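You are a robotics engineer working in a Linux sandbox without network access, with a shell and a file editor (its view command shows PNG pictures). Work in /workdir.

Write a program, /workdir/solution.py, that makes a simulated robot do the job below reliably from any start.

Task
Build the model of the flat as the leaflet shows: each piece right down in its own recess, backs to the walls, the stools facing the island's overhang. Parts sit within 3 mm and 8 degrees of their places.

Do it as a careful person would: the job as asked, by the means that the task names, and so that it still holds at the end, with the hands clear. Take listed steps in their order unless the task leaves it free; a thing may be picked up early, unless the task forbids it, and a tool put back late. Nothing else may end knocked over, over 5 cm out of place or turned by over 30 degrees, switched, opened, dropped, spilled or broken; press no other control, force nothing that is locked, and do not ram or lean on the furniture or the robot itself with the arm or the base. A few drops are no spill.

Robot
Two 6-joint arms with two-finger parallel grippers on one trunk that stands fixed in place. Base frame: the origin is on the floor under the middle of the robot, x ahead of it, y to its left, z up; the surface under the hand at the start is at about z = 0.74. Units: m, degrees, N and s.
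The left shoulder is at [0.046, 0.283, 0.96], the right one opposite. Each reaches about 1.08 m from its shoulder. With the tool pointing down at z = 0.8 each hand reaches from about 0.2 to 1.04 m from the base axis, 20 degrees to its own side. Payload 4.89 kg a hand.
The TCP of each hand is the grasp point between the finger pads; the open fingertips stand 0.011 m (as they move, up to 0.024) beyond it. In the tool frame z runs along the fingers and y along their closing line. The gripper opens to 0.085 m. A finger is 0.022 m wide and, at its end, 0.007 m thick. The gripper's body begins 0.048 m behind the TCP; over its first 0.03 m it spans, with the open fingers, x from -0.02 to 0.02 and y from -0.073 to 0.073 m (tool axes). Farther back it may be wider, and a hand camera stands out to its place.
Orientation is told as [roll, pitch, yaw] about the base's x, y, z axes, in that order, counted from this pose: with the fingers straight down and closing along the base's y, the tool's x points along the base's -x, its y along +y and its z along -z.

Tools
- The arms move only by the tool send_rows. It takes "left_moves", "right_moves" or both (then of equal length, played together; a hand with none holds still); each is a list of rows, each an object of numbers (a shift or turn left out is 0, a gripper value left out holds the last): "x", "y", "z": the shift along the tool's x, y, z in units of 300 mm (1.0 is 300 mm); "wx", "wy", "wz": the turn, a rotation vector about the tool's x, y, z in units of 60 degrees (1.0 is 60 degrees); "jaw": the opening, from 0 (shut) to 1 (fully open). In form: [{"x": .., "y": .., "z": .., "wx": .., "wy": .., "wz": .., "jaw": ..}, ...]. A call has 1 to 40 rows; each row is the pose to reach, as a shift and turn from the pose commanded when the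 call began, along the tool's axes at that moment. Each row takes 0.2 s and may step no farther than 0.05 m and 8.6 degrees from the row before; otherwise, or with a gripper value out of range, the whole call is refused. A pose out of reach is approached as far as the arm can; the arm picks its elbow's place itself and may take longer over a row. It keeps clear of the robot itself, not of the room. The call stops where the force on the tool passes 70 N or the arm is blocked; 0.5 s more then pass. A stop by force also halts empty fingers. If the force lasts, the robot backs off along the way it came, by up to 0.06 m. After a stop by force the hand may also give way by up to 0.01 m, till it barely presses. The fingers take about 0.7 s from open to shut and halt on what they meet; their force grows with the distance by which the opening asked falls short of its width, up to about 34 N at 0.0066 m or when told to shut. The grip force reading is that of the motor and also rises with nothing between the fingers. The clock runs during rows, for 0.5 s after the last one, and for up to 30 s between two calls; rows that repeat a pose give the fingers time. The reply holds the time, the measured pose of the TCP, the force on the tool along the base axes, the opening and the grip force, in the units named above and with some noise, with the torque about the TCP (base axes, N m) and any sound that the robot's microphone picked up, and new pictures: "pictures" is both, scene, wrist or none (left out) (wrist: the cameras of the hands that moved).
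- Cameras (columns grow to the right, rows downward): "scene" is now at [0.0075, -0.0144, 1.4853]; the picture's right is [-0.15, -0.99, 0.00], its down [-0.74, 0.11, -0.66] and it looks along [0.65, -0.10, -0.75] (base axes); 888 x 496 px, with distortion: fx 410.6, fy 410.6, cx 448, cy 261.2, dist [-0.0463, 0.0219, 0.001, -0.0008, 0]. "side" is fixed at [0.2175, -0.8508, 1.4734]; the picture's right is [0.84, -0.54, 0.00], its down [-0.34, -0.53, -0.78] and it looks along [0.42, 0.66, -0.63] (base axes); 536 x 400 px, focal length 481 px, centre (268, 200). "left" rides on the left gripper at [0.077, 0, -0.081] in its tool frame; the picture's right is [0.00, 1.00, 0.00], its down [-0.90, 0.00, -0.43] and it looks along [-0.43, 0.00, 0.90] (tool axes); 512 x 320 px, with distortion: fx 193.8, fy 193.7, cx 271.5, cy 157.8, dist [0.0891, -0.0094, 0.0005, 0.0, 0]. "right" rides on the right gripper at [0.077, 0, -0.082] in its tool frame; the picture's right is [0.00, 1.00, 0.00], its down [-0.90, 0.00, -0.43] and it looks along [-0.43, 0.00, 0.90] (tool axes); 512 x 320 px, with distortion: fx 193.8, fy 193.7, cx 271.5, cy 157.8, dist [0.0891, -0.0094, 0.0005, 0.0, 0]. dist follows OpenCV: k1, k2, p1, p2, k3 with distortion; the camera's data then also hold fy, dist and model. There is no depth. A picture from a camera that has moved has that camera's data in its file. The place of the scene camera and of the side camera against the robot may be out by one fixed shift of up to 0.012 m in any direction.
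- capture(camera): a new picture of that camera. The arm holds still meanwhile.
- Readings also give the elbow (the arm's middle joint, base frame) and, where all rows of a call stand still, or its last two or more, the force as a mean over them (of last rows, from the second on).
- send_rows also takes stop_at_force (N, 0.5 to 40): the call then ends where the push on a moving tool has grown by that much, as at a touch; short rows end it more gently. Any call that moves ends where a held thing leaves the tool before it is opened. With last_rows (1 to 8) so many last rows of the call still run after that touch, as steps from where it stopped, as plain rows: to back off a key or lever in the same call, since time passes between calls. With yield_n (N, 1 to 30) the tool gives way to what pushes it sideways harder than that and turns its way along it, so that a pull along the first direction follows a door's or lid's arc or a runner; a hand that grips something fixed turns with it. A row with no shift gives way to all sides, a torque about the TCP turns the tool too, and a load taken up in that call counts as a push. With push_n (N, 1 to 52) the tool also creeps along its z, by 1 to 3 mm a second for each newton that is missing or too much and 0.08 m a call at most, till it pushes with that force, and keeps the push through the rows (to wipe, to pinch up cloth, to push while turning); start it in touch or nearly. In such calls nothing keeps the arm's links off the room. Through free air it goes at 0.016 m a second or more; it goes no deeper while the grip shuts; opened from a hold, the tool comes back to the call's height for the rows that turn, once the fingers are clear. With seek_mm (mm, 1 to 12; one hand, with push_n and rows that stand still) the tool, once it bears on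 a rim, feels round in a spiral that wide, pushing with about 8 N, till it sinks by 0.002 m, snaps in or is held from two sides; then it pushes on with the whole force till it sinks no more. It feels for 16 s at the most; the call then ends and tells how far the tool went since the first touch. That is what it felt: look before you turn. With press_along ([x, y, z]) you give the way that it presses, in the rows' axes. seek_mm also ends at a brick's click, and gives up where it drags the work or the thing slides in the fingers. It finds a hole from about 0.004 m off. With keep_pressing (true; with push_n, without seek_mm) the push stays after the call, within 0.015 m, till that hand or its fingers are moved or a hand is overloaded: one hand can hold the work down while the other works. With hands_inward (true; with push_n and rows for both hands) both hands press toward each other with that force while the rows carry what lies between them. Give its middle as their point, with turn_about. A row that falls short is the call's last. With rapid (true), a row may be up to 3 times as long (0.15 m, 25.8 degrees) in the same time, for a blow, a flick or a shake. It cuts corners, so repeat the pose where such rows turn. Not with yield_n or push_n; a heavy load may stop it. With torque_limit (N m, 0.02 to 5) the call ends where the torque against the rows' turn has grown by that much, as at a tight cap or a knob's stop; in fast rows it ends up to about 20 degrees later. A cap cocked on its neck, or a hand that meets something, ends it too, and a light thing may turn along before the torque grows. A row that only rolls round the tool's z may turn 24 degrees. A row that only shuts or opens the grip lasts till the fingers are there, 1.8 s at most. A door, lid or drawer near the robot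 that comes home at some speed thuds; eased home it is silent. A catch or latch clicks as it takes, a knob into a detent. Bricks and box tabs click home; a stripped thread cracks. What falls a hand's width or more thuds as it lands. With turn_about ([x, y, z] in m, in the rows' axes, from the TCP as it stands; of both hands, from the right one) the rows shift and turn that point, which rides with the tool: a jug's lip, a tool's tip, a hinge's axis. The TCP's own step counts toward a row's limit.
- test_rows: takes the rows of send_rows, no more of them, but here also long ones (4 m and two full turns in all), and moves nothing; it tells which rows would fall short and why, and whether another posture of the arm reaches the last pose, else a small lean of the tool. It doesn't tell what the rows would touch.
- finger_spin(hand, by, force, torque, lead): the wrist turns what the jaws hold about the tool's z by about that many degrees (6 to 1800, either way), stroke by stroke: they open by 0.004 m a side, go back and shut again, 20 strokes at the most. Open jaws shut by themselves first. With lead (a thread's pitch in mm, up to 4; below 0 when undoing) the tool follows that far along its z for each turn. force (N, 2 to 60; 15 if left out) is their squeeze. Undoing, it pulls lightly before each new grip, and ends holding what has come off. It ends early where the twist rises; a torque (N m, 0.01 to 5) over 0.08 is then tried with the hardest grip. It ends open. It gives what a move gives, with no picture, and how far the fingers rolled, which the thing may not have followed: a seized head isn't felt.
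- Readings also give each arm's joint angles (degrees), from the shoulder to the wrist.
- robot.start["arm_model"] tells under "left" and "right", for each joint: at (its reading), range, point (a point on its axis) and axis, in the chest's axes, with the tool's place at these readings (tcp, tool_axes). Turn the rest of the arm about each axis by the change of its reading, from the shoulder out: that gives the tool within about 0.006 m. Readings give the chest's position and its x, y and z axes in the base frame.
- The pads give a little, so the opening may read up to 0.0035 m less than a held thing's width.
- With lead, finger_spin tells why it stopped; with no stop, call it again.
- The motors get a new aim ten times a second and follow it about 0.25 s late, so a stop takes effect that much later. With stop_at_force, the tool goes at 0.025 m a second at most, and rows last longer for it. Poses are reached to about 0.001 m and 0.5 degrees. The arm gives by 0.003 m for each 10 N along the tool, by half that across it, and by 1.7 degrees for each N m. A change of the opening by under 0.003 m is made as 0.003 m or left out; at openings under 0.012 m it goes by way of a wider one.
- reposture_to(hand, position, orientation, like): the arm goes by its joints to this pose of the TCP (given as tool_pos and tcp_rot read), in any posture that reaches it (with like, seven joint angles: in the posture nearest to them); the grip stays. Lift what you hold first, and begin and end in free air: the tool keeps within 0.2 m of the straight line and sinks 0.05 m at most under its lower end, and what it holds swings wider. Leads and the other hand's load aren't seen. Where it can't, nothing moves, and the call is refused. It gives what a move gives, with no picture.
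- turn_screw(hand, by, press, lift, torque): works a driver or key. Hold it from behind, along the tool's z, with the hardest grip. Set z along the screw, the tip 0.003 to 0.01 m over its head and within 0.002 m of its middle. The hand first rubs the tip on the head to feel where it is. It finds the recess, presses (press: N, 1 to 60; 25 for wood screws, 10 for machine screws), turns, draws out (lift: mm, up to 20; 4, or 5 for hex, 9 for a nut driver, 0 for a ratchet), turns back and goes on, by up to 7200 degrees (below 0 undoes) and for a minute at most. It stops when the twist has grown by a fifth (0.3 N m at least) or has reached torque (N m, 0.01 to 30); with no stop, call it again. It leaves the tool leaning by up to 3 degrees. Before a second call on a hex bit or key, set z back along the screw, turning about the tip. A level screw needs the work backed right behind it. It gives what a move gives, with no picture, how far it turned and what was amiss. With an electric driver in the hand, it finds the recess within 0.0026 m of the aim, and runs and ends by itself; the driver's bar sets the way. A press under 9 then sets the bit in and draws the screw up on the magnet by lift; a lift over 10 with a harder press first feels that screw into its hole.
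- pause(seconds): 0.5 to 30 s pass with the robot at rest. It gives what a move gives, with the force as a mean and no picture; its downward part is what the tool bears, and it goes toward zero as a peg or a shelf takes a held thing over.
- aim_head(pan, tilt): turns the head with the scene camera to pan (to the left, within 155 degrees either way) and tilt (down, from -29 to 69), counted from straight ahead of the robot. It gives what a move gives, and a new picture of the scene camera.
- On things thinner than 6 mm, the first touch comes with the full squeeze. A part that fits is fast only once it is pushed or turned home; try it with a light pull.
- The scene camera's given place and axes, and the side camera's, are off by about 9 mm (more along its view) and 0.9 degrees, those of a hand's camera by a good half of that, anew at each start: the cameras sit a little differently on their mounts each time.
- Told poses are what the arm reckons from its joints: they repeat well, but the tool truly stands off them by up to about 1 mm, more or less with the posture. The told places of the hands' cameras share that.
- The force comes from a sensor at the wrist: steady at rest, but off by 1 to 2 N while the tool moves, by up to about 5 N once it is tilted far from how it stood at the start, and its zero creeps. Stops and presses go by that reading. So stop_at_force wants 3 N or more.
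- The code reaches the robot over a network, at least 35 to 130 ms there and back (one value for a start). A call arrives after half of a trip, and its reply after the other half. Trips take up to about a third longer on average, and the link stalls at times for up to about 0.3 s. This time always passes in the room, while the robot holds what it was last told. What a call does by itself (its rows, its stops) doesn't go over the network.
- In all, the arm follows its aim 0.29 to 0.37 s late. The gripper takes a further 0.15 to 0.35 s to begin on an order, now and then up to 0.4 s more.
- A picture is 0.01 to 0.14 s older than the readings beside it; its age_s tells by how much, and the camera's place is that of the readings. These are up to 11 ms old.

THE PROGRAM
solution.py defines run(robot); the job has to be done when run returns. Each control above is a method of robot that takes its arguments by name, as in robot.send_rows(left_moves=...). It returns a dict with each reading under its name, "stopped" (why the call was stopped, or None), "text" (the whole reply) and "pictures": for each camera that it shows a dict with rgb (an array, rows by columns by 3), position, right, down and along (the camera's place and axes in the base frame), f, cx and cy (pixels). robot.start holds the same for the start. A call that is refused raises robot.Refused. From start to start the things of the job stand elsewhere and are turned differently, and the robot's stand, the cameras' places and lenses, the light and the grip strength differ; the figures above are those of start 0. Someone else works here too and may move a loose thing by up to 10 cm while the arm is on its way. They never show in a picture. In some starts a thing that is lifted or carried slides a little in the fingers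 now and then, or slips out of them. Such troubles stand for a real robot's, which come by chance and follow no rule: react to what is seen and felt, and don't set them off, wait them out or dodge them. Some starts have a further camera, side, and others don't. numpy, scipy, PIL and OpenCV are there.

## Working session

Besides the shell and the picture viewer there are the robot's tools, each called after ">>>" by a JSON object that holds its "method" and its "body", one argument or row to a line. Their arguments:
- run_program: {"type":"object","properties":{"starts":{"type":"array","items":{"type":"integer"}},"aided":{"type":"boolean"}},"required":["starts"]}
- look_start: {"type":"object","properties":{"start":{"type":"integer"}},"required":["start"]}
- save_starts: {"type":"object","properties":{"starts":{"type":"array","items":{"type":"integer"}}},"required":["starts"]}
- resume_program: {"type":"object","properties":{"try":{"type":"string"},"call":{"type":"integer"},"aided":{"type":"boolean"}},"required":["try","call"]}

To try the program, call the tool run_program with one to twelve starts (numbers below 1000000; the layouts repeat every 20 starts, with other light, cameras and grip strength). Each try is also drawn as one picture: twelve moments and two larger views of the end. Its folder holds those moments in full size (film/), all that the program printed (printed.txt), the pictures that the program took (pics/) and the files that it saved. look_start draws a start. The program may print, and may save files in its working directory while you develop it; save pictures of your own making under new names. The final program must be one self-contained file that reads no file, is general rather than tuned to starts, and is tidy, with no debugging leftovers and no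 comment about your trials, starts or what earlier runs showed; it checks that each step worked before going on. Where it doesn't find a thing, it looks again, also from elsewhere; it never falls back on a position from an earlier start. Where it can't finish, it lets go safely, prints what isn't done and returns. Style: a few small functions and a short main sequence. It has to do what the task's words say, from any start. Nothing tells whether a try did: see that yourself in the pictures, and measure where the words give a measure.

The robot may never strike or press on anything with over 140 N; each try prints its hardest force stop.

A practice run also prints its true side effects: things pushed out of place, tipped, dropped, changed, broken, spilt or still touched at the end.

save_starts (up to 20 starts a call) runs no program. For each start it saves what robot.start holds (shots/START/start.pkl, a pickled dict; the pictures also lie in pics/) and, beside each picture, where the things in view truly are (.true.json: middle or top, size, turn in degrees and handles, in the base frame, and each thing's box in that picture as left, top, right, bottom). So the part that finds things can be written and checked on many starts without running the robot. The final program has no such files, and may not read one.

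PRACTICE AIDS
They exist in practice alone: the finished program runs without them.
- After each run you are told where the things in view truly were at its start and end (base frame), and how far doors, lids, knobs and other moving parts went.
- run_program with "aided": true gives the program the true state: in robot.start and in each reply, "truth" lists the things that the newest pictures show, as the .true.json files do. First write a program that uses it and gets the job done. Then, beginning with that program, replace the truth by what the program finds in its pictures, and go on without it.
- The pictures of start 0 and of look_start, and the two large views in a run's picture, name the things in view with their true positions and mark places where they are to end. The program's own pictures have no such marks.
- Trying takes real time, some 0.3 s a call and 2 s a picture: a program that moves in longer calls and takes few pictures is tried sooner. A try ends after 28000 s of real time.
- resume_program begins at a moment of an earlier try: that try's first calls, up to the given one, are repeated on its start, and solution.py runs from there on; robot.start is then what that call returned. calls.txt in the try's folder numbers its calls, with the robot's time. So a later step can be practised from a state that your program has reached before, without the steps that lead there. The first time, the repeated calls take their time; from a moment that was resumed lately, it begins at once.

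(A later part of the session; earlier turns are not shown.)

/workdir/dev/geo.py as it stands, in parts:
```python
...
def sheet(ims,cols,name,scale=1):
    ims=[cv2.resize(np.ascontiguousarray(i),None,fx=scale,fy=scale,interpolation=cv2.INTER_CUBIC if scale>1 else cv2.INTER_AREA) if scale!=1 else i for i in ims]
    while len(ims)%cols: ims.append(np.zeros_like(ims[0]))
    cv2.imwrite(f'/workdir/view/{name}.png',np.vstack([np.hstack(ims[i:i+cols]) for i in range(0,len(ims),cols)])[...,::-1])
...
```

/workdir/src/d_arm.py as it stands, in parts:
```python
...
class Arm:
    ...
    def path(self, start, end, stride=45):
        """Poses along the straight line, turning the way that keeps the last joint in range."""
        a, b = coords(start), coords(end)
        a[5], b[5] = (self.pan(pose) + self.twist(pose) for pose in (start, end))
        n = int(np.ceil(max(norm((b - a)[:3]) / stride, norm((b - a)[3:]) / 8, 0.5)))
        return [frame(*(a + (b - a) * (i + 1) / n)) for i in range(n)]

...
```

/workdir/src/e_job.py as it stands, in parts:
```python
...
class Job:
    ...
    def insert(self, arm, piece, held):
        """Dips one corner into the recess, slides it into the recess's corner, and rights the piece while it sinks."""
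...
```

```bash
cd /workdir; ls; cat build.sh; wc -l src/*; cat src/a_geometry.py src/b_kit.py
```

```text
build.sh
dev
pics
runs
shots
solution.py
src
start0
view
#!/bin/bash
cd /workdir/src; cat a_*.py b_*.py c_*.py d_*.py e_*.py ${1:-z_dev.py} > ../solution.py
  117 src/a_geometry.py
   87 src/b_kit.py
  130 src/c_vision.py
   95 src/d_arm.py
  167 src/e_job.py
   43 src/z_dev.py
  639 total
"""Builds the model flat. Lengths are in mm, angles in degrees, poses are 4x4 matrices in the robot's base frame."""
from dataclasses import dataclass
from itertools import product

import cv2
import numpy as np
from numpy.linalg import inv, norm
from scipy.spatial.transform import Rotation


class Trouble(Exception):
    """A step did not work out."""


# ---------------------------------------------------------------- geometry

def frame(x=0.0, y=0.0, z=0.0, roll=0.0, pitch=0.0, yaw=0.0):
    pose = np.eye(4)
    pose[:3, :3] = Rotation.from_euler("xyz", [roll, pitch, yaw], degrees=True).as_matrix()
    pose[:3, 3] = x, y, z
    return pose


def coords(pose):
    return np.r_[pose[:3, 3], Rotation.from_matrix(pose[:3, :3]).as_euler("xyz", degrees=True)]


def carry(pose, points):
    return points @ pose[:3, :3].T + pose[:3, 3]


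def unit(v):
    return v / np.maximum(norm(v, axis=-1, keepdims=True), 1e-9)


def wrap(angle):
    return (angle + 180) % 360 - 180


def grid(*axes):
    return np.stack(np.meshgrid(*axes, indexing="ij"), -1).reshape(-1, len(axes))


def spaced(length, step):
    n = max(1, round(length / step))
    return (np.arange(n) + 0.5) / n


def box(colour, x0, x1, y0, y1, z0, z1, radius=0.0):
    return colour, np.array([[x0, y0], [x1, y0], [x1, y1], [x0, y1]], float), z0, z1, radius


def disc(colour, radius, z0, z1):
    a = np.arange(24) * np.pi / 12
    return colour, radius * np.c_[np.cos(a), np.sin(a)], z0, z1, 0.0


class Shape:
    """A body made of upright convex prisms, with sample points along its edges."""

    def __init__(self, parts, step=2.0):
        self.parts = parts
        planes, self.first, edges = [], [], []
        up = np.array([0.0, 0, 1])
        for colour, outline, z0, z1, radius in parts:
            ring = np.c_[outline, np.zeros(len(outline))]
            out = np.cross(unit(np.roll(ring, -1, 0) - ring), up)
            self.first.append(len(planes))
            planes += [np.r_[n, n @ p] for n, p in zip(out, ring)] + [np.r_[up, z1], np.r_[-up, -z0]]
            for a, b, n, before in zip(ring, np.roll(ring, -1, 0), out, np.roll(out, 1, 0)):
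                lines = [(a + z1 * up, b + z1 * up, n, up), (a + z0 * up, b + z0 * up, n, -up), (a + z0 * up, a + z1 * up, n, before)]
                trim = radius + 0.75 if len(ring) == 4 else 0
                for p, q, n1, n2 in lines[:1 if z1 - z0 < 0.5 else 3 if len(ring) == 4 else 2]:
                    length, along = norm(q - p) - 2 * trim, unit(q - p)
                    if length > 0.5:
                        t = trim + length * spaced(length, step if length > 10 else step / 2)[:, None]
                        edges.append(np.c_[p + t * along - radius * (n1 + n2), np.tile(np.r_[along, n1, n2, radius, length / len(t)], (len(t), 1))])
        self.planes, self.edges = np.array(planes), np.vstack(edges)
        self.shrink = np.repeat([0.15 + 0.3 * p[4] for p in parts], np.diff(self.first + [len(planes)]))
        self.bounds = np.array([[np.r_[p[1].min(0), p[2]], np.r_[p[1].max(0), p[3]]] for p in parts])
        self.low, self.high = self.bounds[:, 0].min(0), self.bounds[:, 1].max(0)

    def hides(self, points, eye, grow=0.0):
        """Tells for each point whether the body blocks its line of sight to the eye."""
        offset = self.planes[:, 3] - self.shrink + grow
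        a = points @ self.planes[:, :3].T - offset
        b = self.planes[:, :3] @ eye - offset
        t = a / np.where(a == b, 1e-9, a - b)
        enter = np.maximum.reduceat(np.where(a > 0, np.where(b > 0, 2.0, t), 0.0), self.first, axis=1)
        leave = np.minimum.reduceat(np.where((a <= 0) & (b > 0), t, 1.0), self.first, axis=1)
        return (enter < leave).any(1)

    def outline(self, eye):
        """The edge samples that show from the eye: their points, the stretch of edge that each stands for, and whether it is a mere crease."""
        at, along, n1, n2, radius, length = np.split(self.edges, [3, 6, 9, 12, 13], axis=1)
        look = unit(eye - at)
        facing = ((n1 * look).sum(1) > 0).astype(int) + ((n2 * look).sum(1) > 0)
        side = unit(np.cross(along, look))
        at = at + radius * side * np.sign((side * (n1 + n2)).sum(1, keepdims=True))
        seen = np.where(radius[:, 0] > 0, facing == 1, facing > 0) & ~self.hides(at, eye)
        return at[seen], (along * length)[seen], facing[seen] == 2


def cloud(bounds, step):
    """Points that fill the given boxes."""
    return np.vstack([grid(*(np.linspace(a, b, 2 + int((b - a) / step)) for a, b in zip(low, high))) for low, high in bounds])


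def clearance(points, bodies):
    """The least distance from the points to the bounding boxes of (shape, pose) bodies; negative inside."""
    least = 99.0
    for shape, pose in bodies:
        local = carry(inv(pose), points)
        least = min(least, np.maximum(shape.low - local, local - shape.high).max(1).min())
    return least


# ---------------------------------------------------------------- the kit and its leaflet

def plinth(length, width):
    return box("wood", -length / 2, length / 2, -width / 2, width / 2, 0, 8)


def legs(half, top):
    return [box("wood", x - 1, x + 1, y - 1, y + 1, 8, top, 0.99) for x in (-half, half) for y in (-half, half)]


def wall(colour, length):
    return [box(colour, -length / 2, length / 2, -4, 4, 0, 80), box("grey", 1 - length / 2, length / 2 - 1, -3, 3, 79.8, 80.1)]


# A piece's origin is under its middle, x runs along it and its front faces -y.
SHAPES = {kind: Shape(parts) for kind, parts in {
    "fridge unit": [plinth(146, 24), box("blue", -73, 0, -12, 12, 8, 64), box("blue", 0, 73, -12, 12, 52, 64), box("white", 0, 73, 9.5, 12, 8, 52),
                    box("blue", 33.6, 37, -12, 10, 8, 52), box("blue", 70, 73, -12, 10, 8, 52)],
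    "hob unit": [plinth(126, 24), box("blue", -63, 63, -12, 12, 8, 40.3), box("white", -63, 63, -12, 12, 40.3, 43),
                 box("black", -52, -28, -9, 9, 42.9, 43.3), box("black", -51, -29, -12.3, -11, 16, 38)],
    "island": [plinth(74, 36), box("blue", -36, 36, -18, 8, 8, 40.3), box("white", -37, 37, -18, 18, 40.3, 43),
               box("steel", -21.7, -3.9, -15.3, -2.2, 42.9, 43.3), box("wood", -13, -11, 0, 2, 43, 57, 0.99)],
    "stool": [plinth(18, 18), box("taupe", -8.8, 8.8, -8.8, 8.8, 28, 35, 2), box("taupe", -8.8, 8.8, 5, 9, 34, 44, 1.5), *legs(6, 28)],
    "sofa": [plinth(98, 32), box("navy", -49, 49, -16, 16, 8, 21, 1.5), box("navy", -49, 49, 7, 16, 21, 36, 3), box("navy", -49, -41, -16, 7, 21, 35, 3),
             box("navy", 41, 49, -16, 7, 21, 35, 3), box("navy", -40, 40, -14.5, 7, 21, 25.5, 2)],
    "tv unit": [plinth(70, 16), box("white", -35, 35, -8, 8, 8, 27), box("wood", -28, -22, 0, 6, 27, 43, 2.9)],
    "small table": [plinth(22, 22), disc("white", 11, 26, 29), *legs(6, 26)],
    "large table": [plinth(30, 30), disc("white", 15, 22, 25), *legs(8.7, 22)],
    "panelled wall": wall("white", 198), "marble wall": wall("white", 96), "blue wall": wall("blue", 70), "window wall": wall("white", 158),
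    "balcony wall": wall("white", 158), "brown wall": wall("tan", 160), "cream wall": wall("cream", 178),
}.items()}
SIZE = {kind: shape.bounds[0, 1, :2] * 2 for kind, shape in SHAPES.items()}

# The leaflet's steps in order: each piece with the middle of its recess on the base and its turn there.
STEPS = [("fridge unit", 126, -66, 180), ("hob unit", 187, 15, -90), ("island", 98, 41, 90), ("stool", 62, 62, 90), ("stool", 62, 18, 90),
         ("sofa", -96, -62, 180), ("tv unit", -60, 70, 0), ("small table", -122, -16, 0), ("large table", -72, -14, 0),
         ("panelled wall", -111, 86, 0), ("marble wall", 162, 86, 0), ("blue wall", 75, 86, 0), ("window wall", 206, 0, -90),
         ("balcony wall", -206, 0, 90), ("brown wall", 130, -86, 180), ("cream wall", -121, -86, 180)]

# Ways to take a piece from above: the turn of the hand against the piece and the height of the fingertips over its foot.
GRIPS = {"fridge unit": [(0, 40)], "hob unit": [(0, 20)], "island": [(0, 20), (90, 24)], "stool": [(90, 20)], "sofa": [(0, 12)],
         "tv unit": [(0, 12), (90, 12)], "small table": [(0, 13)], "large table": [(0, 12)], "brown wall": [(0, 68)]}
TABLE_Z = 740.0


def is_wall(kind):
    return kind.endswith("wall")


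def recess_depth(kind):
    return 10.0 if is_wall(kind) else 8.0


def like_turns(kind):
    """The turns about the upright after which a piece is the same again."""
    return (0, 180) if is_wall(kind) else (0, 90, 180, 270) if kind.endswith("table") else (0,)


def recess(kind, x, y, yaw):
    a, b = (SIZE[kind][::-1] if yaw % 180 else SIZE[kind]) / 2 + 0.4
    return box("floor", x - a, x + a, y - b, y + b, -0.1, 0)


BASE = Shape([box("pale", -220, 220, -102, 102, -0.3, 0)] + [recess(*step) for step in STEPS], 4.0)
SLAB = Shape([box("pale", -220, 220, -102, 102, -22, 0)], 50.0)


def tip_depth(width):
    """How far the fingertips stand beyond the grasp point."""
    return np.sqrt(57.15 ** 2 - (width / 2 - 5.3) ** 2) - 32.4


def hand_parts(width):
    """The fingers and palm in the hand's frame: z points to the wrist, y along the closing line, the camera is at -x."""
    gap, tip = width / 2, -tip_depth(width)
    parts = [box("black", -20, 20, -45, 45, 57, 80)]
    for y0, y1, x, z0, z1 in ((gap, gap + 7, 11, 0, 38), (gap + 6, gap + 13, 7, 2, 36), (gap + 2, gap + 20, 19, 37, 62), (gap / 2 + 6, gap / 2 + 52, 19, 60, 95)):
        parts += [box("black", -x, x, y0, y1, tip + z0, tip + z1), box("black", -x, x, -y1, -y0, tip + z0, tip + z1)]
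    return parts


def hand_cloud(width):
    fingers = [(np.r_[p[1].min(0), p[2]], np.r_[p[1].max(0), p[3]]) for p in hand_parts(width)]
    camera_and_wrist = [((-112, -45, 64), (-40, 45, 130)), ((-45, -45, 64), (55, 45, 260))]
    return np.vstack([cloud(fingers, 11), cloud(camera_and_wrist, 24)])
```

```bash
cd /workdir; cat src/c_vision.py src/d_arm.py
```

```text
# ---------------------------------------------------------------- measuring in pictures

class View:
    """A picture with its camera. The mount corrects the camera's told place; covers are bodies that ride with it."""

    def __init__(self, picture, mount=np.eye(4), covers=()):
        self.rgb = picture["rgb"].astype(np.float32)
        self.told = np.eye(4)
        self.told[:3, :3] = Rotation.from_matrix(np.array([picture[k] for k in ("right", "down", "along")]).T).as_matrix()
        self.told[:3, 3] = 1000 * np.array(picture["position"])
        self.pose, self.covers = self.told @ mount, list(covers)
        self.focal = np.array([picture["f"], picture.get("fy", picture["f"])])
        self.centre = np.array([picture["cx"], picture["cy"]])
        self.dist = np.array(picture.get("dist", np.zeros(5)), float)
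        shade = cv2.GaussianBlur(np.log(self.rgb + 25), (0, 0), 0.6)
        self.slopes = [cv2.Sobel(shade, -1, *order, scale=1 / 8) for order in ((1, 0), (0, 1))]

    def pixels(self, points):
        """Projects points given in the camera's frame."""
        k1, k2, p1, p2, k3 = self.dist
        depth = np.maximum(points[..., 2], 1e-3)
        x, y = points[..., 0] / depth, points[..., 1] / depth
        r = np.minimum(x * x + y * y, 4.0)
        g = 1 + r * (k1 + r * (k2 + r * k3))
        bent = np.stack([x * g + 2 * p1 * x * y + p2 * (r + 2 * x * x), y * g + p1 * (r + 2 * y * y) + 2 * p2 * x * y], -1)
        return bent * self.focal + self.centre

    def shows(self, points, others=()):
        """Tells which points lie in the picture and behind none of the other bodies."""
        uv = self.pixels(carry(inv(self.pose), points))
        seen = ((uv >= 3) & (uv <= np.array(self.rgb.shape[1::-1]) - 4)).all(1)
        for shape, pose in [*self.covers, *others]:
            if seen.any():
                seen[seen] = ~shape.hides(carry(inv(pose), points[seen]), (inv(pose) @ self.pose)[:3, 3], 1.0)
        return seen

    def edges(self, shape, pose, others=()):
        """The shape's edge samples that show: their points, pixels, stretches in pixels, and which are creases."""
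        local = inv(self.pose) @ pose
        at, along, crease = shape.outline(inv(local)[:3, 3])
        seen = self.shows(carry(pose, at), others)
        uv = self.pixels(carry(local, at[seen]))
        return at[seen], uv, self.pixels(carry(local, (at + along)[seen])) - uv, crease[seen]


def sample(image, uv, method=cv2.INTER_LINEAR):
    uv = uv.astype(np.float32)
    return cv2.remap(image, uv[..., 0], uv[..., 1], method, borderMode=cv2.BORDER_REPLICATE)


def match_edges(view, shape, pose, reach, others=()):
    """Finds for each edge sample the picture's edge within reach: points, pixels found, normals and weights."""
    at, uv, run, crease = view.edges(shape, pose, others)
    if not len(at):
        return at, uv, run, np.zeros(0), np.zeros(0)
    tangent = unit(run)
    normal = tangent[:, ::-1] * [-1, 1]
    steps = np.arange(-reach - 1, reach + 1.01, 0.25)
    profile = sum(sample(view.rgb, (uv + shift * tangent)[:, None] + steps[:, None] * normal[:, None], cv2.INTER_CUBIC) for shift in (-0.8, 0, 0.8)) / 3
    slope = norm(profile[:, 6:] - profile[:, :-6], axis=2)
    before, here, after, steps = slope[:, :-2], slope[:, 1:-1], slope[:, 2:], steps[4:-4]
    merit = np.where((here >= before) & (here > after), here * np.exp(-0.5 * (steps / reach) ** 2), 0)
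    pick = np.arange(len(at)), merit.argmax(1)
    a, b, c = before[pick], here[pick], after[pick]
    offset = steps[pick[1]] + 0.125 * (a - c) / np.minimum(a - 2 * b + c, -1e-6)
    length = np.minimum(norm(run, axis=1) / 2, 1) * np.where(crease, 0.4, 1)
    return at, uv + np.clip(offset, -reach, reach)[:, None] * normal, normal, length * (merit[pick] > 0) * np.clip((b - 8) / 30, 0, 1), length


def settle(views, matches, placings, x, spread, tolerance):
    """Robust Gauss-Newton steps on x, where placings(x) gives the body's pose in each camera. Returns x and the share of edges that agree."""
    def misses(x):
        return np.concatenate([((view.pixels(carry(local, m[0])) - m[1]) * m[2]).sum(1) for view, m, local in zip(views, matches, placings(x))])
    weight, length = (np.concatenate([m[i] for m in matches]) for i in (3, 4))
    for _ in range(3):
        miss = misses(x)
        slope = np.array([(misses(x + d) - miss) / 0.01 for d in 0.01 * np.eye(len(x))]).T
        w = weight / (1 + (miss / tolerance) ** 2)
        x = x - np.linalg.solve(slope.T @ (w[:, None] * slope) + np.diag(1 / np.square(spread)), slope.T @ (w * miss) + x / np.square(spread))
    return x, length[(np.abs(misses(x)) < 0.7) & (weight > 0)].sum() / (length.sum() + 3)


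def fit(views, shape, pose, spread, reaches=(3, 2, 1.25, 1.25), others=()):
    """Draws a pose onto the pictures' edges. Spread tells how loose each of its six coordinates is."""
    x = np.zeros(6)
    for reach in reaches:
        matches = [match_edges(view, shape, pose @ frame(*x), reach, others) for view in views]
        x, agree = settle(views, matches, lambda x: [inv(view.pose) @ pose @ frame(*x) for view in views], x, spread, reach / 3)
    return pose @ frame(*x), agree


def fit_mount(views, base):
    """Finds the error of a hand camera's mount together with the base's pose."""
    x, spread = np.zeros(12), [8, 8, 8, 1, 1, 1, 20, 20, 1, 0.01, 0.01, 3]
    for reach in (9, 7, 5, 3, 2, 1.25, 1.25):
        for view in views:
            view.pose = view.told @ frame(*x[:6])
        matches = [match_edges(view, BASE, base @ frame(*x[6:]), reach) for view in views]
        x, agree = settle(views, matches, lambda x: [inv(view.told @ frame(*x[:6])) @ base @ frame(*x[6:]) for view in views], x, spread, reach / 3)
    return frame(*x[:6]), base @ frame(*x[6:]), agree


def edge_strength(view, uv, tangent):
    """How clearly the picture has an edge along the tangent at these pixels, from 0 to 1."""
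    du, dv = (sample(slope, uv) for slope in view.slopes)
    edge = np.maximum(norm(dv * tangent[:, :1] - du * tangent[:, 1:], axis=2) - norm(du * tangent[:, :1] + dv * tangent[:, 1:], axis=2), 0)
    return edge / (edge + 0.04)


def fit_held(views, shape, hand, held):
    """Measures a piece that may have slid and swung between the fingers, from the edges that stand still in two pictures."""
    view, middle = views[-1], hand @ frame(z=-12)
    at, uv, run, crease = view.edges(shape, hand @ held)
    crosswise = np.abs(unit(run)[:, 0]) > 0.25
    at, tangent = carry(inv(middle) @ hand @ held, at[crosswise]), unit(run[crosswise])
    weight = (norm(run, axis=1) * np.where(crease, 0.4, 1))[crosswise]

    def best(moves):
        angle, (x, y, z) = np.radians(moves[:, 2:]), at.T
        points = np.stack(np.broadcast_arrays(x * np.cos(angle) + z * np.sin(angle) + moves[:, :1], y, z * np.cos(angle) - x * np.sin(angle) + moves[:, 1:2]), -1)
        uv = view.pixels(carry(inv(view.pose) @ middle, points))
        score = np.minimum(*(edge_strength(v, uv, tangent) for v in views)) @ weight / weight.sum()
        pick = np.argmax(score - 0.005 * np.abs(moves).sum(1))
        return score[pick] - 0.005 * np.abs(moves[pick]).sum(), score[pick], *moves[pick]

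    _, score, dx, dz, swing = max(best(grid(np.arange(-6, 6.1, 0.5), np.arange(-16, 3.1, 0.5), [a])) for a in np.arange(-12, 12.1, 0.5))
    pose, agree = fit([view], shape, middle @ frame(dx, 0, dz, 0, swing) @ inv(middle) @ hand @ held, [0.5, 0.5, 0.5, 0.3, 0.3, 0.3], (1.5, 1.25))
    return inv(hand) @ pose, score


# ---------------------------------------------------------------- the arms

FLIP = np.array([-1.0, 1, -1])
LENS = frame(-77, 0, 81, 0, -25.5, 0)
HIGH = 885.0


class Arm:
    """One arm. Its pose is that of the hand's frame, which is the base frame's own when the fingers point down."""

    def __init__(self, robot, side):
        self.robot, self.side, self.sign = robot, side, 1 if side == "left" else -1
        self.mount, self.bias = None, np.zeros(3)
        self.read(robot.start)

    def read(self, reply):
        self.pose = frame(*1000 * np.array(reply[self.side + "_tool_pos"]) + self.bias, *reply[self.side + "_tcp_rot"])
        self.width = 1000 * reply[self.side + "_gripper_width"]

    def send(self, poses, width=None, **options):
        rows = []
        for pose in poses:
            step = inv(self.pose) @ pose
            values = np.r_[FLIP * step[:3, 3] / 300, FLIP * Rotation.from_matrix(step[:3, :3]).as_rotvec(degrees=True) / 60]
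            rows.append(dict(zip(("x", "y", "z", "wx", "wy", "wz"), values.tolist())))
            if width is not None:
                rows[-1]["jaw"] = float(np.clip(width / 85, 0, 1))
        reply = self.robot.send_rows(**{self.side + "_moves": rows}, **options)
        self.read(reply)
        return reply["stopped"]

    def radius(self, pose):
        return np.hypot(pose[0, 3] - 60, pose[1, 3] - 420 * self.sign)

    def pan(self, pose):
        """The hand's heading at this place with the last joint in the middle of its range."""
        bearing = np.arctan2(pose[1, 3] - 420 * self.sign, pose[0, 3] - 60)
        return np.degrees(bearing + self.sign * np.arcsin(min(1, 134 / self.radius(pose))))

    def twist(self, pose):
        return wrap(coords(pose)[5] - self.pan(pose))

    def reaches(self, pose):
        return 230 < self.radius(pose) < 960 and abs(self.twist(pose)) < 168

    def path(self, start, end, stride=45):
        """Poses along the straight line, turning the way that keeps the last joint in range."""
        a, b = coords(start), coords(end)
        a[5], b[5] = (self.pan(pose) + self.twist(pose) for pose in (start, end))
        n = int(np.ceil(max(norm((b - a)[:3]) / stride, norm((b - a)[3:]) / 8, 0.5)))
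        return [frame(*(a + (b - a) * (i + 1) / n)) for i in range(n)]

    def move(self, target, width=None, stride=45, hold=1, **options):
        poses = self.path(self.pose, target, stride) + [target] * hold
        for part in np.array_split(poses, -(-len(poses) // 21)):
            stopped = self.send(part, width, **options)
            if stopped:
                raise Trouble(f"the {self.side} arm was stopped: {stopped}")
        miss = coords(inv(target) @ self.pose)
        if norm(miss[:3]) > 6 or norm(miss[3:]) > 4:
            raise Trouble(f"the {self.side} arm fell short")

    def rise(self, height=HIGH):
        if self.pose[2, 3] < height - 3:
            self.move(frame(z=height - self.pose[2, 3]) @ self.pose, hold=0)

    def grip(self, width):
        self.send([self.pose], width)

    def look(self):
        picture = self.robot.capture(camera=self.side)["pictures"][self.side]
        view = View(picture, np.eye(4) if self.mount is None else self.mount)
        if self.mount is not None:
            self.pose = view.told @ inv(self.camera)
        view.covers = [(Shape(hand_parts(self.width), 50), self.pose)]
        return view

    def align(self, poses, views):
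        """Splits the gap between the hand's readings and its camera's told places into a part that turns with the hand and a fixed one."""
        rows = np.vstack([np.c_[pose[:3, :3], np.eye(3)] for pose in poses] + [0.2 * np.eye(6)[3:]])
        gaps = np.concatenate([(view.told - pose)[:3, 3] for pose, view in zip(poses, views)] + [np.zeros(3)])
        self.camera = np.eye(4)
        self.camera[:3, 3], self.bias = np.split(np.linalg.lstsq(rows, gaps, rcond=None)[0], 2)
        self.camera[:3, :3] = Rotation.from_matrix([(inv(pose) @ view.told)[:3, :3] for pose, view in zip(poses, views)]).mean().as_matrix()


def aimed_at(point, yaw, pitch, distance):
    """The hand pose whose camera looks at the point."""
    return frame(*point, 0, pitch, yaw) @ frame(*-(LENS @ frame(z=-distance))[:3, 3])


def at_height(pose, z):
    return frame(z=z - pose[2, 3]) @ pose
```

```bash
cd /workdir; cat src/e_job.py src/z_dev.py; cat dev/vis.py dev/geo.py dev/tr.py
```

```text
# ---------------------------------------------------------------- the job

@dataclass(eq=False)
class Piece:
    kind: str
    recess: np.ndarray
    pose: np.ndarray = None
    placed: bool = False


class Job:
    def __init__(self, robot):
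        self.robot = robot
        self.arms = [Arm(robot, "right"), Arm(robot, "left")]
        self.pieces = [Piece(kind, frame(x, y, 0, 0, 0, yaw)) for kind, x, y, yaw in STEPS]
        self.base, self.fixtures = None, []

    def seat(self, piece):
        return self.base @ piece.recess @ frame(z=-recess_depth(piece.kind))

    def bodies(self, but=None):
        """All that is known to stand on the table, as (shape, pose)."""
        pieces = [(SHAPES[p.kind], self.seat(p) if p.placed else p.pose) for p in self.pieces if p is not but and p.pose is not None]
        return pieces + self.fixtures

    def calibrate(self, arm):
        poses, views = [], []
        for yaw, pitch, distance in ((0, 0, 300), (-80 * arm.sign, 15, 270), (0, -15, 260), (80 * arm.sign, 10, 270)):
            arm.move(aimed_at(self.base[:3, 3] + [-15, 0, 0], yaw, pitch, distance), 85, hold=2)
            poses.append(arm.pose)
            views.append(arm.look())
        arm.align(poses, views)
        mount, base, agree = fit_mount(views, self.base)
        note("mount", arm.side, coords(mount), coords(base), agree, coords(arm.camera), arm.bias)
        arm.mount, self.base = mount, base

    def use(self, arm):
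        """Puts the other arm aside and has this one ready."""
        for other in self.arms:
            park = frame(330, 560 * other.sign, 1060)
            if other is not arm and norm((other.pose - park)[:3, 3]) > 20:
                other.rise(960)
                other.move(park, hold=0)
        if arm.mount is None:
            self.calibrate(arm)

    def choose_grip(self, piece):
        """The arm, the piece's pose, its pose in the hand and the opening that leave most room at the pick and at the recess."""
        kind, options = piece.kind, []
        length = SIZE[kind][0]
        around, placed = self.bodies(piece) + [(SLAB, self.base)], [(SHAPES[p.kind], self.seat(p)) for p in self.pieces if p.placed]
        shifts = [max(0, length / 2 - 76)] if is_wall(kind) else [0, -length / 5, length / 5] if length > 60 else [0]
        for (turn, tip), flip, like, shift, play in product(GRIPS.get(kind, [(0, 60)]), (0, 180), like_turns(kind), shifts, (14, 7)):
            if turn and shift:
                continue
            width, pose = SIZE[kind][0 if turn else 1], piece.pose @ frame(yaw=like)
            opening = min(85, width + play)
            hand = frame(z=tip, yaw=turn + flip) @ frame(-shift, 0, tip_depth(width))
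            points = hand_cloud(opening)
            room = min(clearance(carry(pose @ hand, points), around) + play / 4, clearance(carry(self.seat(piece) @ hand, hand_cloud(width + 6)), placed) + 4, 8)
            for arm in self.arms:
                ends = pose @ hand, self.seat(piece) @ hand
                if all(map(arm.reaches, ends)):
                    strain = sum(max(0, arm.radius(end) - 820) / 100 + (arm.twist(end) / 170) ** 2 for end in ends) + 0.5 * (arm.pose[2, 3] > 1050)
                    options.append((2 * room + play / 7 - strain - abs(shift) / 8 - (turn > 0), arm, pose, inv(hand), opening, room))
        if not options:
            raise Trouble("no arm reaches both the piece and its recess")
        return max(options, key=lambda option: option[0])[1:]

    def track(self, piece, view):
        lean = 1.5 if is_wall(piece.kind) else 0.05
        pose, agree = fit([view], SHAPES[piece.kind], piece.pose, [5, 5, 0.2, lean, 0.05, 5], (4, 3, 2, 1.25, 1.25), self.bodies(piece) + [(SLAB, self.base)])
        note("track", piece.kind, coords(pose), agree)
        piece.pose = pose

    def pick(self, piece):
        for _ in range(4):
            arm, piece.pose, held, opening, room = self.choose_grip(piece)
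            note("grip", piece.kind, arm.side, coords(held), opening, room)
            self.use(arm)
            before = piece.pose
            arm.move(at_height(before @ inv(held), HIGH + 20 * is_wall(piece.kind)), max(opening, 50), hold=2)
            view = arm.look()
            self.refind(piece)
            self.track(piece, view)
            if norm((piece.pose - before)[:3, 3]) < 6:
                break
        grasp = piece.pose @ inv(held)
        arm.move(at_height(grasp, piece.pose[2, 3] + SHAPES[piece.kind].high[2] + 32), opening, hold=2)
        self.track(piece, arm.look())
        arm.move(piece.pose @ inv(held), stride=5, stop_at_force=6)
        arm.grip(0)
        note("shut", arm.width)
        held = inv(arm.pose) @ piece.pose
        held[1, 3] = 0
        return arm, held

    def measure(self, arm, piece, held):
        """One picture gives the piece in the hand and the recess below it."""
        view, shape = arm.look(), SHAPES[piece.kind]
        held, agree = fit_held([self.last_view, view], shape, arm.pose, held)
        self.last_view = view
        others = self.bodies(piece) + [(shape, arm.pose @ held)]
        self.base, agree2 = fit([view], BASE, self.base, [4, 4, 0.02, 0.003, 0.003, 1], (6, 4, 3, 2, 1.25), others)
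        near, agree3 = fit([view], BASE, self.base, [1, 1, 0.3, 0.1, 0.1, 0.3], (1.25,), others)
        note("held", coords(held), round(agree, 2), "base", coords(self.base)[[0, 1, 5]], round(agree2, 2), coords(inv(self.base @ piece.recess) @ near @ piece.recess), round(agree3, 2))
        return held, near @ piece.recess

    def insert(self, arm, piece, held):
        """Dips one corner into the recess, slides it into the recess's corner, and rights the piece while it sinks."""
        kind, (length, width), depth = piece.kind, SIZE[piece.kind], recess_depth(piece.kind)
        end = -1 if held[0, 0] > -0.5 else 1
        corner = frame(end * length / 2, width / 2, 0)
        roll, pitch = 11 if is_wall(kind) else 7, np.clip(np.degrees(5.5 / length), 2, 2.5 if is_wall(kind) else 7)
        along, across = (2.0, 1.2) if is_wall(kind) else (2.5, 2.5)
        recess = self.base @ piece.recess

        def hand(inside_x, inside_y, z, rolled=1.0, pitched=1.0):
            return recess @ corner @ frame(-end * inside_x, -inside_y, z, -roll * rolled, end * pitch * pitched) @ inv(held @ corner)

        def state(tag):
            c = coords(inv(recess @ corner) @ arm.pose @ held @ corner)
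            note("   ", tag, c * [-end, -1, 1, 1, 1, 1])
            return c[2]

        top = 95
        arm.move(frame(-22, 14) @ hand(0, 0, top + 10), hold=1)
        self.last_view = arm.look()
        arm.move(hand(0, 0, top), hold=2)
        held, recess = self.measure(arm, piece, held)
        arm.move(hand(along / 2, 0, top - 10), hold=0)
        for attempt in range(3):
            if attempt == 0:
                arm.move(hand(along / 2, 0, 12), stride=5, hold=2, stop_at_force=6)
            held, recess = self.measure(arm, piece, held)
            arm.send([hand(along, across, z) for z in (9, 7, 5, 4, 3, 2, 1, 0, -1, -2, -3, -4)], stop_at_force=3)
            z = state("touch")
            held = frame(z=-max(0, z + 0.5)) @ held
            z = min(z, -0.5) - 0.6
            slide = [hand(along - (along + 1.5) * t, across - (across + 1.5) * t, z) for t in (0.25, 0.5, 0.75, 1, 1)]
            sink = [hand(-1.5, -1.5, z + (2.5 - depth - z) * t, 1 - t) for t in (0.2, 0.4, 0.6, 0.8, 1)]
            right = [hand(-1.5, -1.5 + t, 2.5 - depth, 0, 1 - t) for t in (0.25, 0.5, 0.75, 1)]
            if not arm.send(slide + sink + right, stop_at_force=12):
                state("righted")
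                arm.send([hand(-0.7, -0.5, 2 - depth - k, 0, 0) for k in range(6)], stop_at_force=7)
            z = state("down")
            if z < 1.5 - depth:
                return
            arm.move(hand(0, 0, 12), stride=6, hold=2)
        raise Trouble("it does not go into its recess")

    def place(self, piece):
        arm, held = self.pick(piece)
        arm.move(frame(z=25) @ arm.pose, stride=12, hold=0)
        arm.rise(860 - held[2, 3])
        arm.look()
        self.insert(arm, piece, held)
        arm.grip(arm.width + 8)
        arm.move(frame(z=40) @ arm.pose, stride=15, hold=0)
        arm.move(at_height(arm.pose, HIGH + 20 * is_wall(piece.kind)), 60, hold=2)
        piece.placed = True
        view = arm.look()
        self.base, agree = fit([view], BASE, self.base, [4, 4, 0.02, 0.003, 0.003, 1], (6, 4, 3, 2, 1.25), self.bodies())
        pose, agree2 = fit([view], SHAPES[piece.kind], self.seat(piece), [0.5, 0.5, 2, 1, 1, 0.5], others=self.bodies(piece) + [(SLAB, self.base)])
        note("after", coords(self.base)[[0, 1, 5]], round(agree, 2), coords(inv(self.seat(piece)) @ pose), round(agree2, 2))


import pickle, time
np.set_printoptions(suppress=True, linewidth=220, precision=2)
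LOG, LAST = [], {}
def note(*a): print(f"{LAST.get('time',0):6.1f}", *a)
class Spy:
    def __init__(s, robot): s.r = robot; s.start = robot.start; s.Refused = robot.Refused; LAST.update(robot.start)
    def __getattr__(s, name):
        def call(**k):
            r = getattr(s.r, name)(**k)
            if name == 'capture':
                LAST['truth'] = r.get('truth')
                LOG.append(dict(cam=k['camera'], pic=r['pictures'][k['camera']], truth=r.get('truth'), state={q: v for q, v in LAST.items() if q not in ('pictures', 'truth', 'arm_model', 'text')}))
                print('        pic', len(LOG) - 1)
            elif name != 'test_rows':
                LAST.update(r)
                side = 'left' if 'left_moves' in k else 'right'
                if r['stopped']: note('      stop', r['stopped'][:90], r[side + '_ft_force'], r[side + '_torque'])
            return r
        return call
def true_kind(name): return name.replace('model ', '')
def true_pose(t): return frame(t['centre'][0] * 1000, t['centre'][1] * 1000, t['foot_top_z'][t['name'] == 'model base'] * 1000, 0, 0, t['yaw'])
def refind(self, piece):
    c = [true_pose(t) for t in LAST['truth'] if true_kind(t['name']) == piece.kind]
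    if c:
        p = min(c, key=lambda p: norm((p - piece.pose)[:3, 3]))
        if norm((p - piece.pose)[:3, 3]) > 4: note('MOVED', piece.kind, coords(p)); piece.pose = p
Job.refind = refind
def run(robot):
    job = Job(Spy(robot)); T = list(robot.start['truth'])
    job.base = true_pose([t for t in T if t['name'] == 'model base'][0])
    for p in job.pieces:
        t = [t for t in T if true_kind(t['name']) == p.kind]
        if t: p.pose = true_pose(t[0]); T.remove(t[0])
    P = {p.kind: p for p in job.pieces}
    P['brown wall'].pose = P['window wall'].pose @ frame(y=50)
    job.fixtures = [(Shape([box('wood', -95, 95, -75, 75, -12, 10)], 50), P['window wall'].pose), (Shape([box('wood', -105, 105, -100, 100, -12, 10)], 50), P['cream wall'].pose @ frame(y=25))]
    try:
        for piece in job.pieces:
            job.place(piece)
    except Exception:
        import traceback; traceback.print_exc(file=__import__('sys').stdout)
    finally:
        pickle.dump(LOG, open('log.pkl', 'wb'))
import sys; sys.path.insert(0,'/workdir'); sys.path.insert(0,'/workdir/dev')
from solution import *
import geo
def overlay(v,items,s=3,crop=None,gamma=0.7,flip=True):
    im=cv2.resize(v.rgb,None,fx=s,fy=s,interpolation=cv2.INTER_CUBIC).clip(0,255)
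    im=((im/255)**gamma*255).astype('uint8')
    for shape,pose,others,col in items:
        for p in v.edges(shape,pose,others)[1]:
            q=((p+0.5)*s-0.5).round().astype(int);cv2.circle(im,tuple(q),1 if s>2 else 0,col,-1)
    if flip: im=im[::-1,::-1]
    if crop: im=im[int(crop[0]*s):int(crop[1]*s),int(crop[2]*s):int(crop[3]*s)]
    return np.ascontiguousarray(im)
import numpy as np, cv2, pickle, json
def K(p): return np.array([[p['f'],0,p['cx']],[0,p.get('fy',p['f']),p['cy']],[0,0,1.]])
def D(p): return np.array(p.get('dist',np.zeros(5)),float)
def Rc(p): return np.array([p['right'],p['down'],p['along']],float).T
def ray(p,uv):
    n=cv2.undistortPointsIter(np.array(uv,float).reshape(-1,1,2),K(p),D(p),None,None,(3,50,1e-9)).reshape(-1,2)
    d=np.c_[n,np.ones(len(n))]@Rc(p).T
    return d/np.linalg.norm(d,axis=1,keepdims=True)
def proj(p,X):
    X=(np.array(X,float).reshape(-1,3)-p['position'])@Rc(p)
    return cv2.projectPoints(X,np.zeros(3),np.zeros(3),K(p),D(p))[0].reshape(-1,2)
def tri(obs):
    A=np.zeros((3,3));b=np.zeros(3)
    for p,uv in obs:
        d=ray(p,uv)[0];M=np.eye(3)-np.outer(d,d);A+=M;b+=M@p['position']
    return np.linalg.solve(A,b)
def onz(p,uv,z):
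    d=ray(p,uv);return p['position']+d*((z-p['position'][2])/d[:,2:3])
def start(s): return pickle.load(open(f'/workdir/shots/{s}/start.pkl','rb'))
def sheet(ims,cols,name,scale=1):
    ims=[cv2.resize(np.ascontiguousarray(i),None,fx=scale,fy=scale,interpolation=cv2.INTER_CUBIC if scale>1 else cv2.INTER_AREA) if scale!=1 else i for i in ims]
    while len(ims)%cols: ims.append(np.zeros_like(ims[0]))
    cv2.imwrite(f'/workdir/view/{name}.png',np.vstack([np.hstack(ims[i:i+cols]) for i in range(0,len(ims),cols)])[...,::-1])
def Rz(d):
    a=np.radians(d);return np.array([[np.cos(a),-np.sin(a),0],[np.sin(a),np.cos(a),0],[0,0,1]])
def ortho(p,O,U,V,ur,vr,res):
    u,v=np.meshgrid(np.arange(ur[0],ur[1],res),np.arange(vr[1],vr[0],-res))
    X=np.array(O)+u[...,None]*np.array(U)+v[...,None]*np.array(V)
    uv=proj(p,X).reshape(*u.shape,2).astype('float32')
    return cv2.remap(p['rgb'],uv[...,0],uv[...,1],cv2.INTER_CUBIC)
import json,glob,numpy as np
NAME={'fridge':'model fridge unit','hob':'model hob unit','island':'model island','stool':'model stool','sofa':'model sofa','tv':'model tv unit','large':'large model table','small':'small model table','panelled':'panelled model wall','blue':'blue model wall','marble':'marble model wall','window':'model window wall','balcony':'model balcony wall','cream':'cream model wall','brown':'brown model wall','base':'model base'}
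KIND={v:k for k,v in NAME.items()}
def things(s):
    T={}
    for f in glob.glob(f'/workdir/shots/{s}/pics/*.true.json'):
        for t in json.load(open(f))['things']: T[(t['name'],tuple(t['centre']))]=t
    return [(KIND.get(t['name'],t['name']),t['centre'][0]*1000,t['centre'][1]*1000,t['foot_top_z'][t['name']=='model base']*1000,t['yaw']) for t in T.values()]
```

View /workdir/start0/pics/000_scene.png

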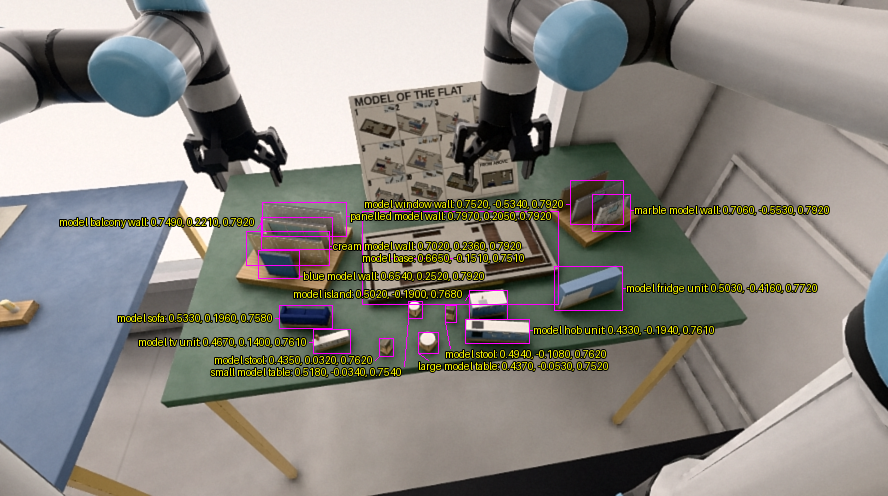

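```bash
cd /workdir; ls runs runs/012_start0 shots/0 shots/0/pics view | head -150; tail -50 runs/012_start0/printed.txt
```

```text
runs:
002_start13
003_start0
004_start0
005_start0
006_start13
007_start17
008_start3
009_start0
010_start0
011_start0
012_start0

runs/012_start0:
calls.txt
film
film.png
log.pkl
pics
printed.txt
solution.py

shots/0:
pics
start.pkl

shots/0/pics:
000_left.json
000_left.png
000_left.true.json
000_right.json
000_right.png
000_right.true.json
000_scene.json
000_scene.png
000_scene.true.json
000_side.json
000_side.png
000_side.true.json

view:
a.png
b.png
leaf0.png
leaf1.png
leaf2.png
p0.png
p1.png
p2.png
scenes0.png
scenes1.png
scenes2.png
scenes3.png
scenes4.png
scenesall.png
 320.7 track large table [ 436.11  -51.63  740.01   -0.      0.   -136.41] 0.8655529017733621
 324.4 shut 29.6
        pic 62
        pic 63
        pic 64
 331.2 held [  1.85   0.31 -36.42  -0.14   4.15 179.75] 0.74 base [ 663.69 -151.02  -87.49] 0.98 [ 0.06 -0.02  0.15 -0.    0.01  0.01] 0.98
        pic 65
 337.5 held [  1.79   0.41 -36.53  -0.13   4.01 179.73] 0.69 base [ 663.93 -150.61  -87.49] 0.98 [ 0.11 -0.04  0.12  0.   -0.01  0.  ] 0.98
 341.9     touch [ 2.39  2.39 -3.68 -6.88  6.85 -0.15]
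 345.4     righted [ 0.07  0.15 -5.29 -0.11  0.31  0.02]
 347.4     down [-0.15  0.09 -9.41 -0.01  0.11  0.03]
        pic 66
 352.2 after [ 663.96 -150.75  -87.46] 0.99 [ 0.11  0.27 -0.51 -0.43  0.18  0.  ] 0.93
 352.2 grip panelled wall left [ 23.     0.   -84.74   0.     0.     0.  ] 22.0 8
        pic 67
        pic 68
        pic 69
        pic 70
 372.0 mount left [-1.44  5.2   6.33  0.21  0.39 -0.56] [ 663.92 -152.75  763.75    0.      0.    -87.17] 0.5342257236253116 [-76.76   0.01  81.7  154.5   -0.01  90.01] [-0.29 -1.04  0.19]
        pic 71
 375.4 track panelled wall [796.59 205.11 751.99  -0.13  -0.    71.85] 0.6413909809014047
        pic 72
 376.9 track panelled wall [797.33 204.89 751.99   0.01  -0.    71.45] 0.47892794522605003
 380.6 shut 8.200000000000001
        pic 73
        pic 74
        pic 75
 389.7 held [ 22.51  -0.01 -86.98   0.22   0.1    0.02] 0.86 base [ 664.83 -153.81  -87.04] 0.82 [-0.03  0.03 -0.   -0.01 -0.02  0.  ] 0.82
        pic 76
 395.1 held [ 36.78  -0.12 -83.62   0.28 -11.79  -0.04] 0.81 base [ 665.43 -153.92  -87.03] 0.84 [-0.03 -0.04 -0.07 -0.01 -0.04  0.01] 0.83
Traceback (most recent call last):
  File "solution.py", line 635, in run
    job.place(piece)
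    ~~~~~~~~~^^^^^^^
  File "solution.py", line 586, in place
    self.insert(arm, piece, held)
    ~~~~~~~~~~~^^^^^^^^^^^^^^^^^^
  File "solution.py", line 565, in insert
    arm.send([hand(along, across, z) for z in (9, 7, 5, 4, 3, 2, 1, 0, -1, -2, -3, -4)], stop_at_force=3)
    ~~~~~~~~^^^^^^^^^^^^^^^^^^^^^^^^^^^^^^^^^^^^^^^^^^^^^^^^^^^^^^^^^^^^^^^^^^^^^^^^^^^^^^^^^^^^^^^^^^^^^
  File "solution.py", line 362, in send
    reply = self.robot.send_rows(**{self.side + "_moves": rows}, **options)
  File "solution.py", line 605, in call
    r = getattr(s.r, name)(**k)
Refused: row 1 steps farther than a row can; nothing moved
```

```bash
cd /workdir; cat > /tmp/v.py <<'E'
import sys; sys.path.insert(0,'/workdir/dev')
from vis import *
import pickle
L=pickle.load(open('runs/012_start0/log.pkl','rb'))
geo.sheet([L[i]['pic']['rgb'][::-1,::-1] for i in (71,72,73,74,75,76)],2,'a',1.8)
E
python /tmp/v.py
```

```text
(no output)
```

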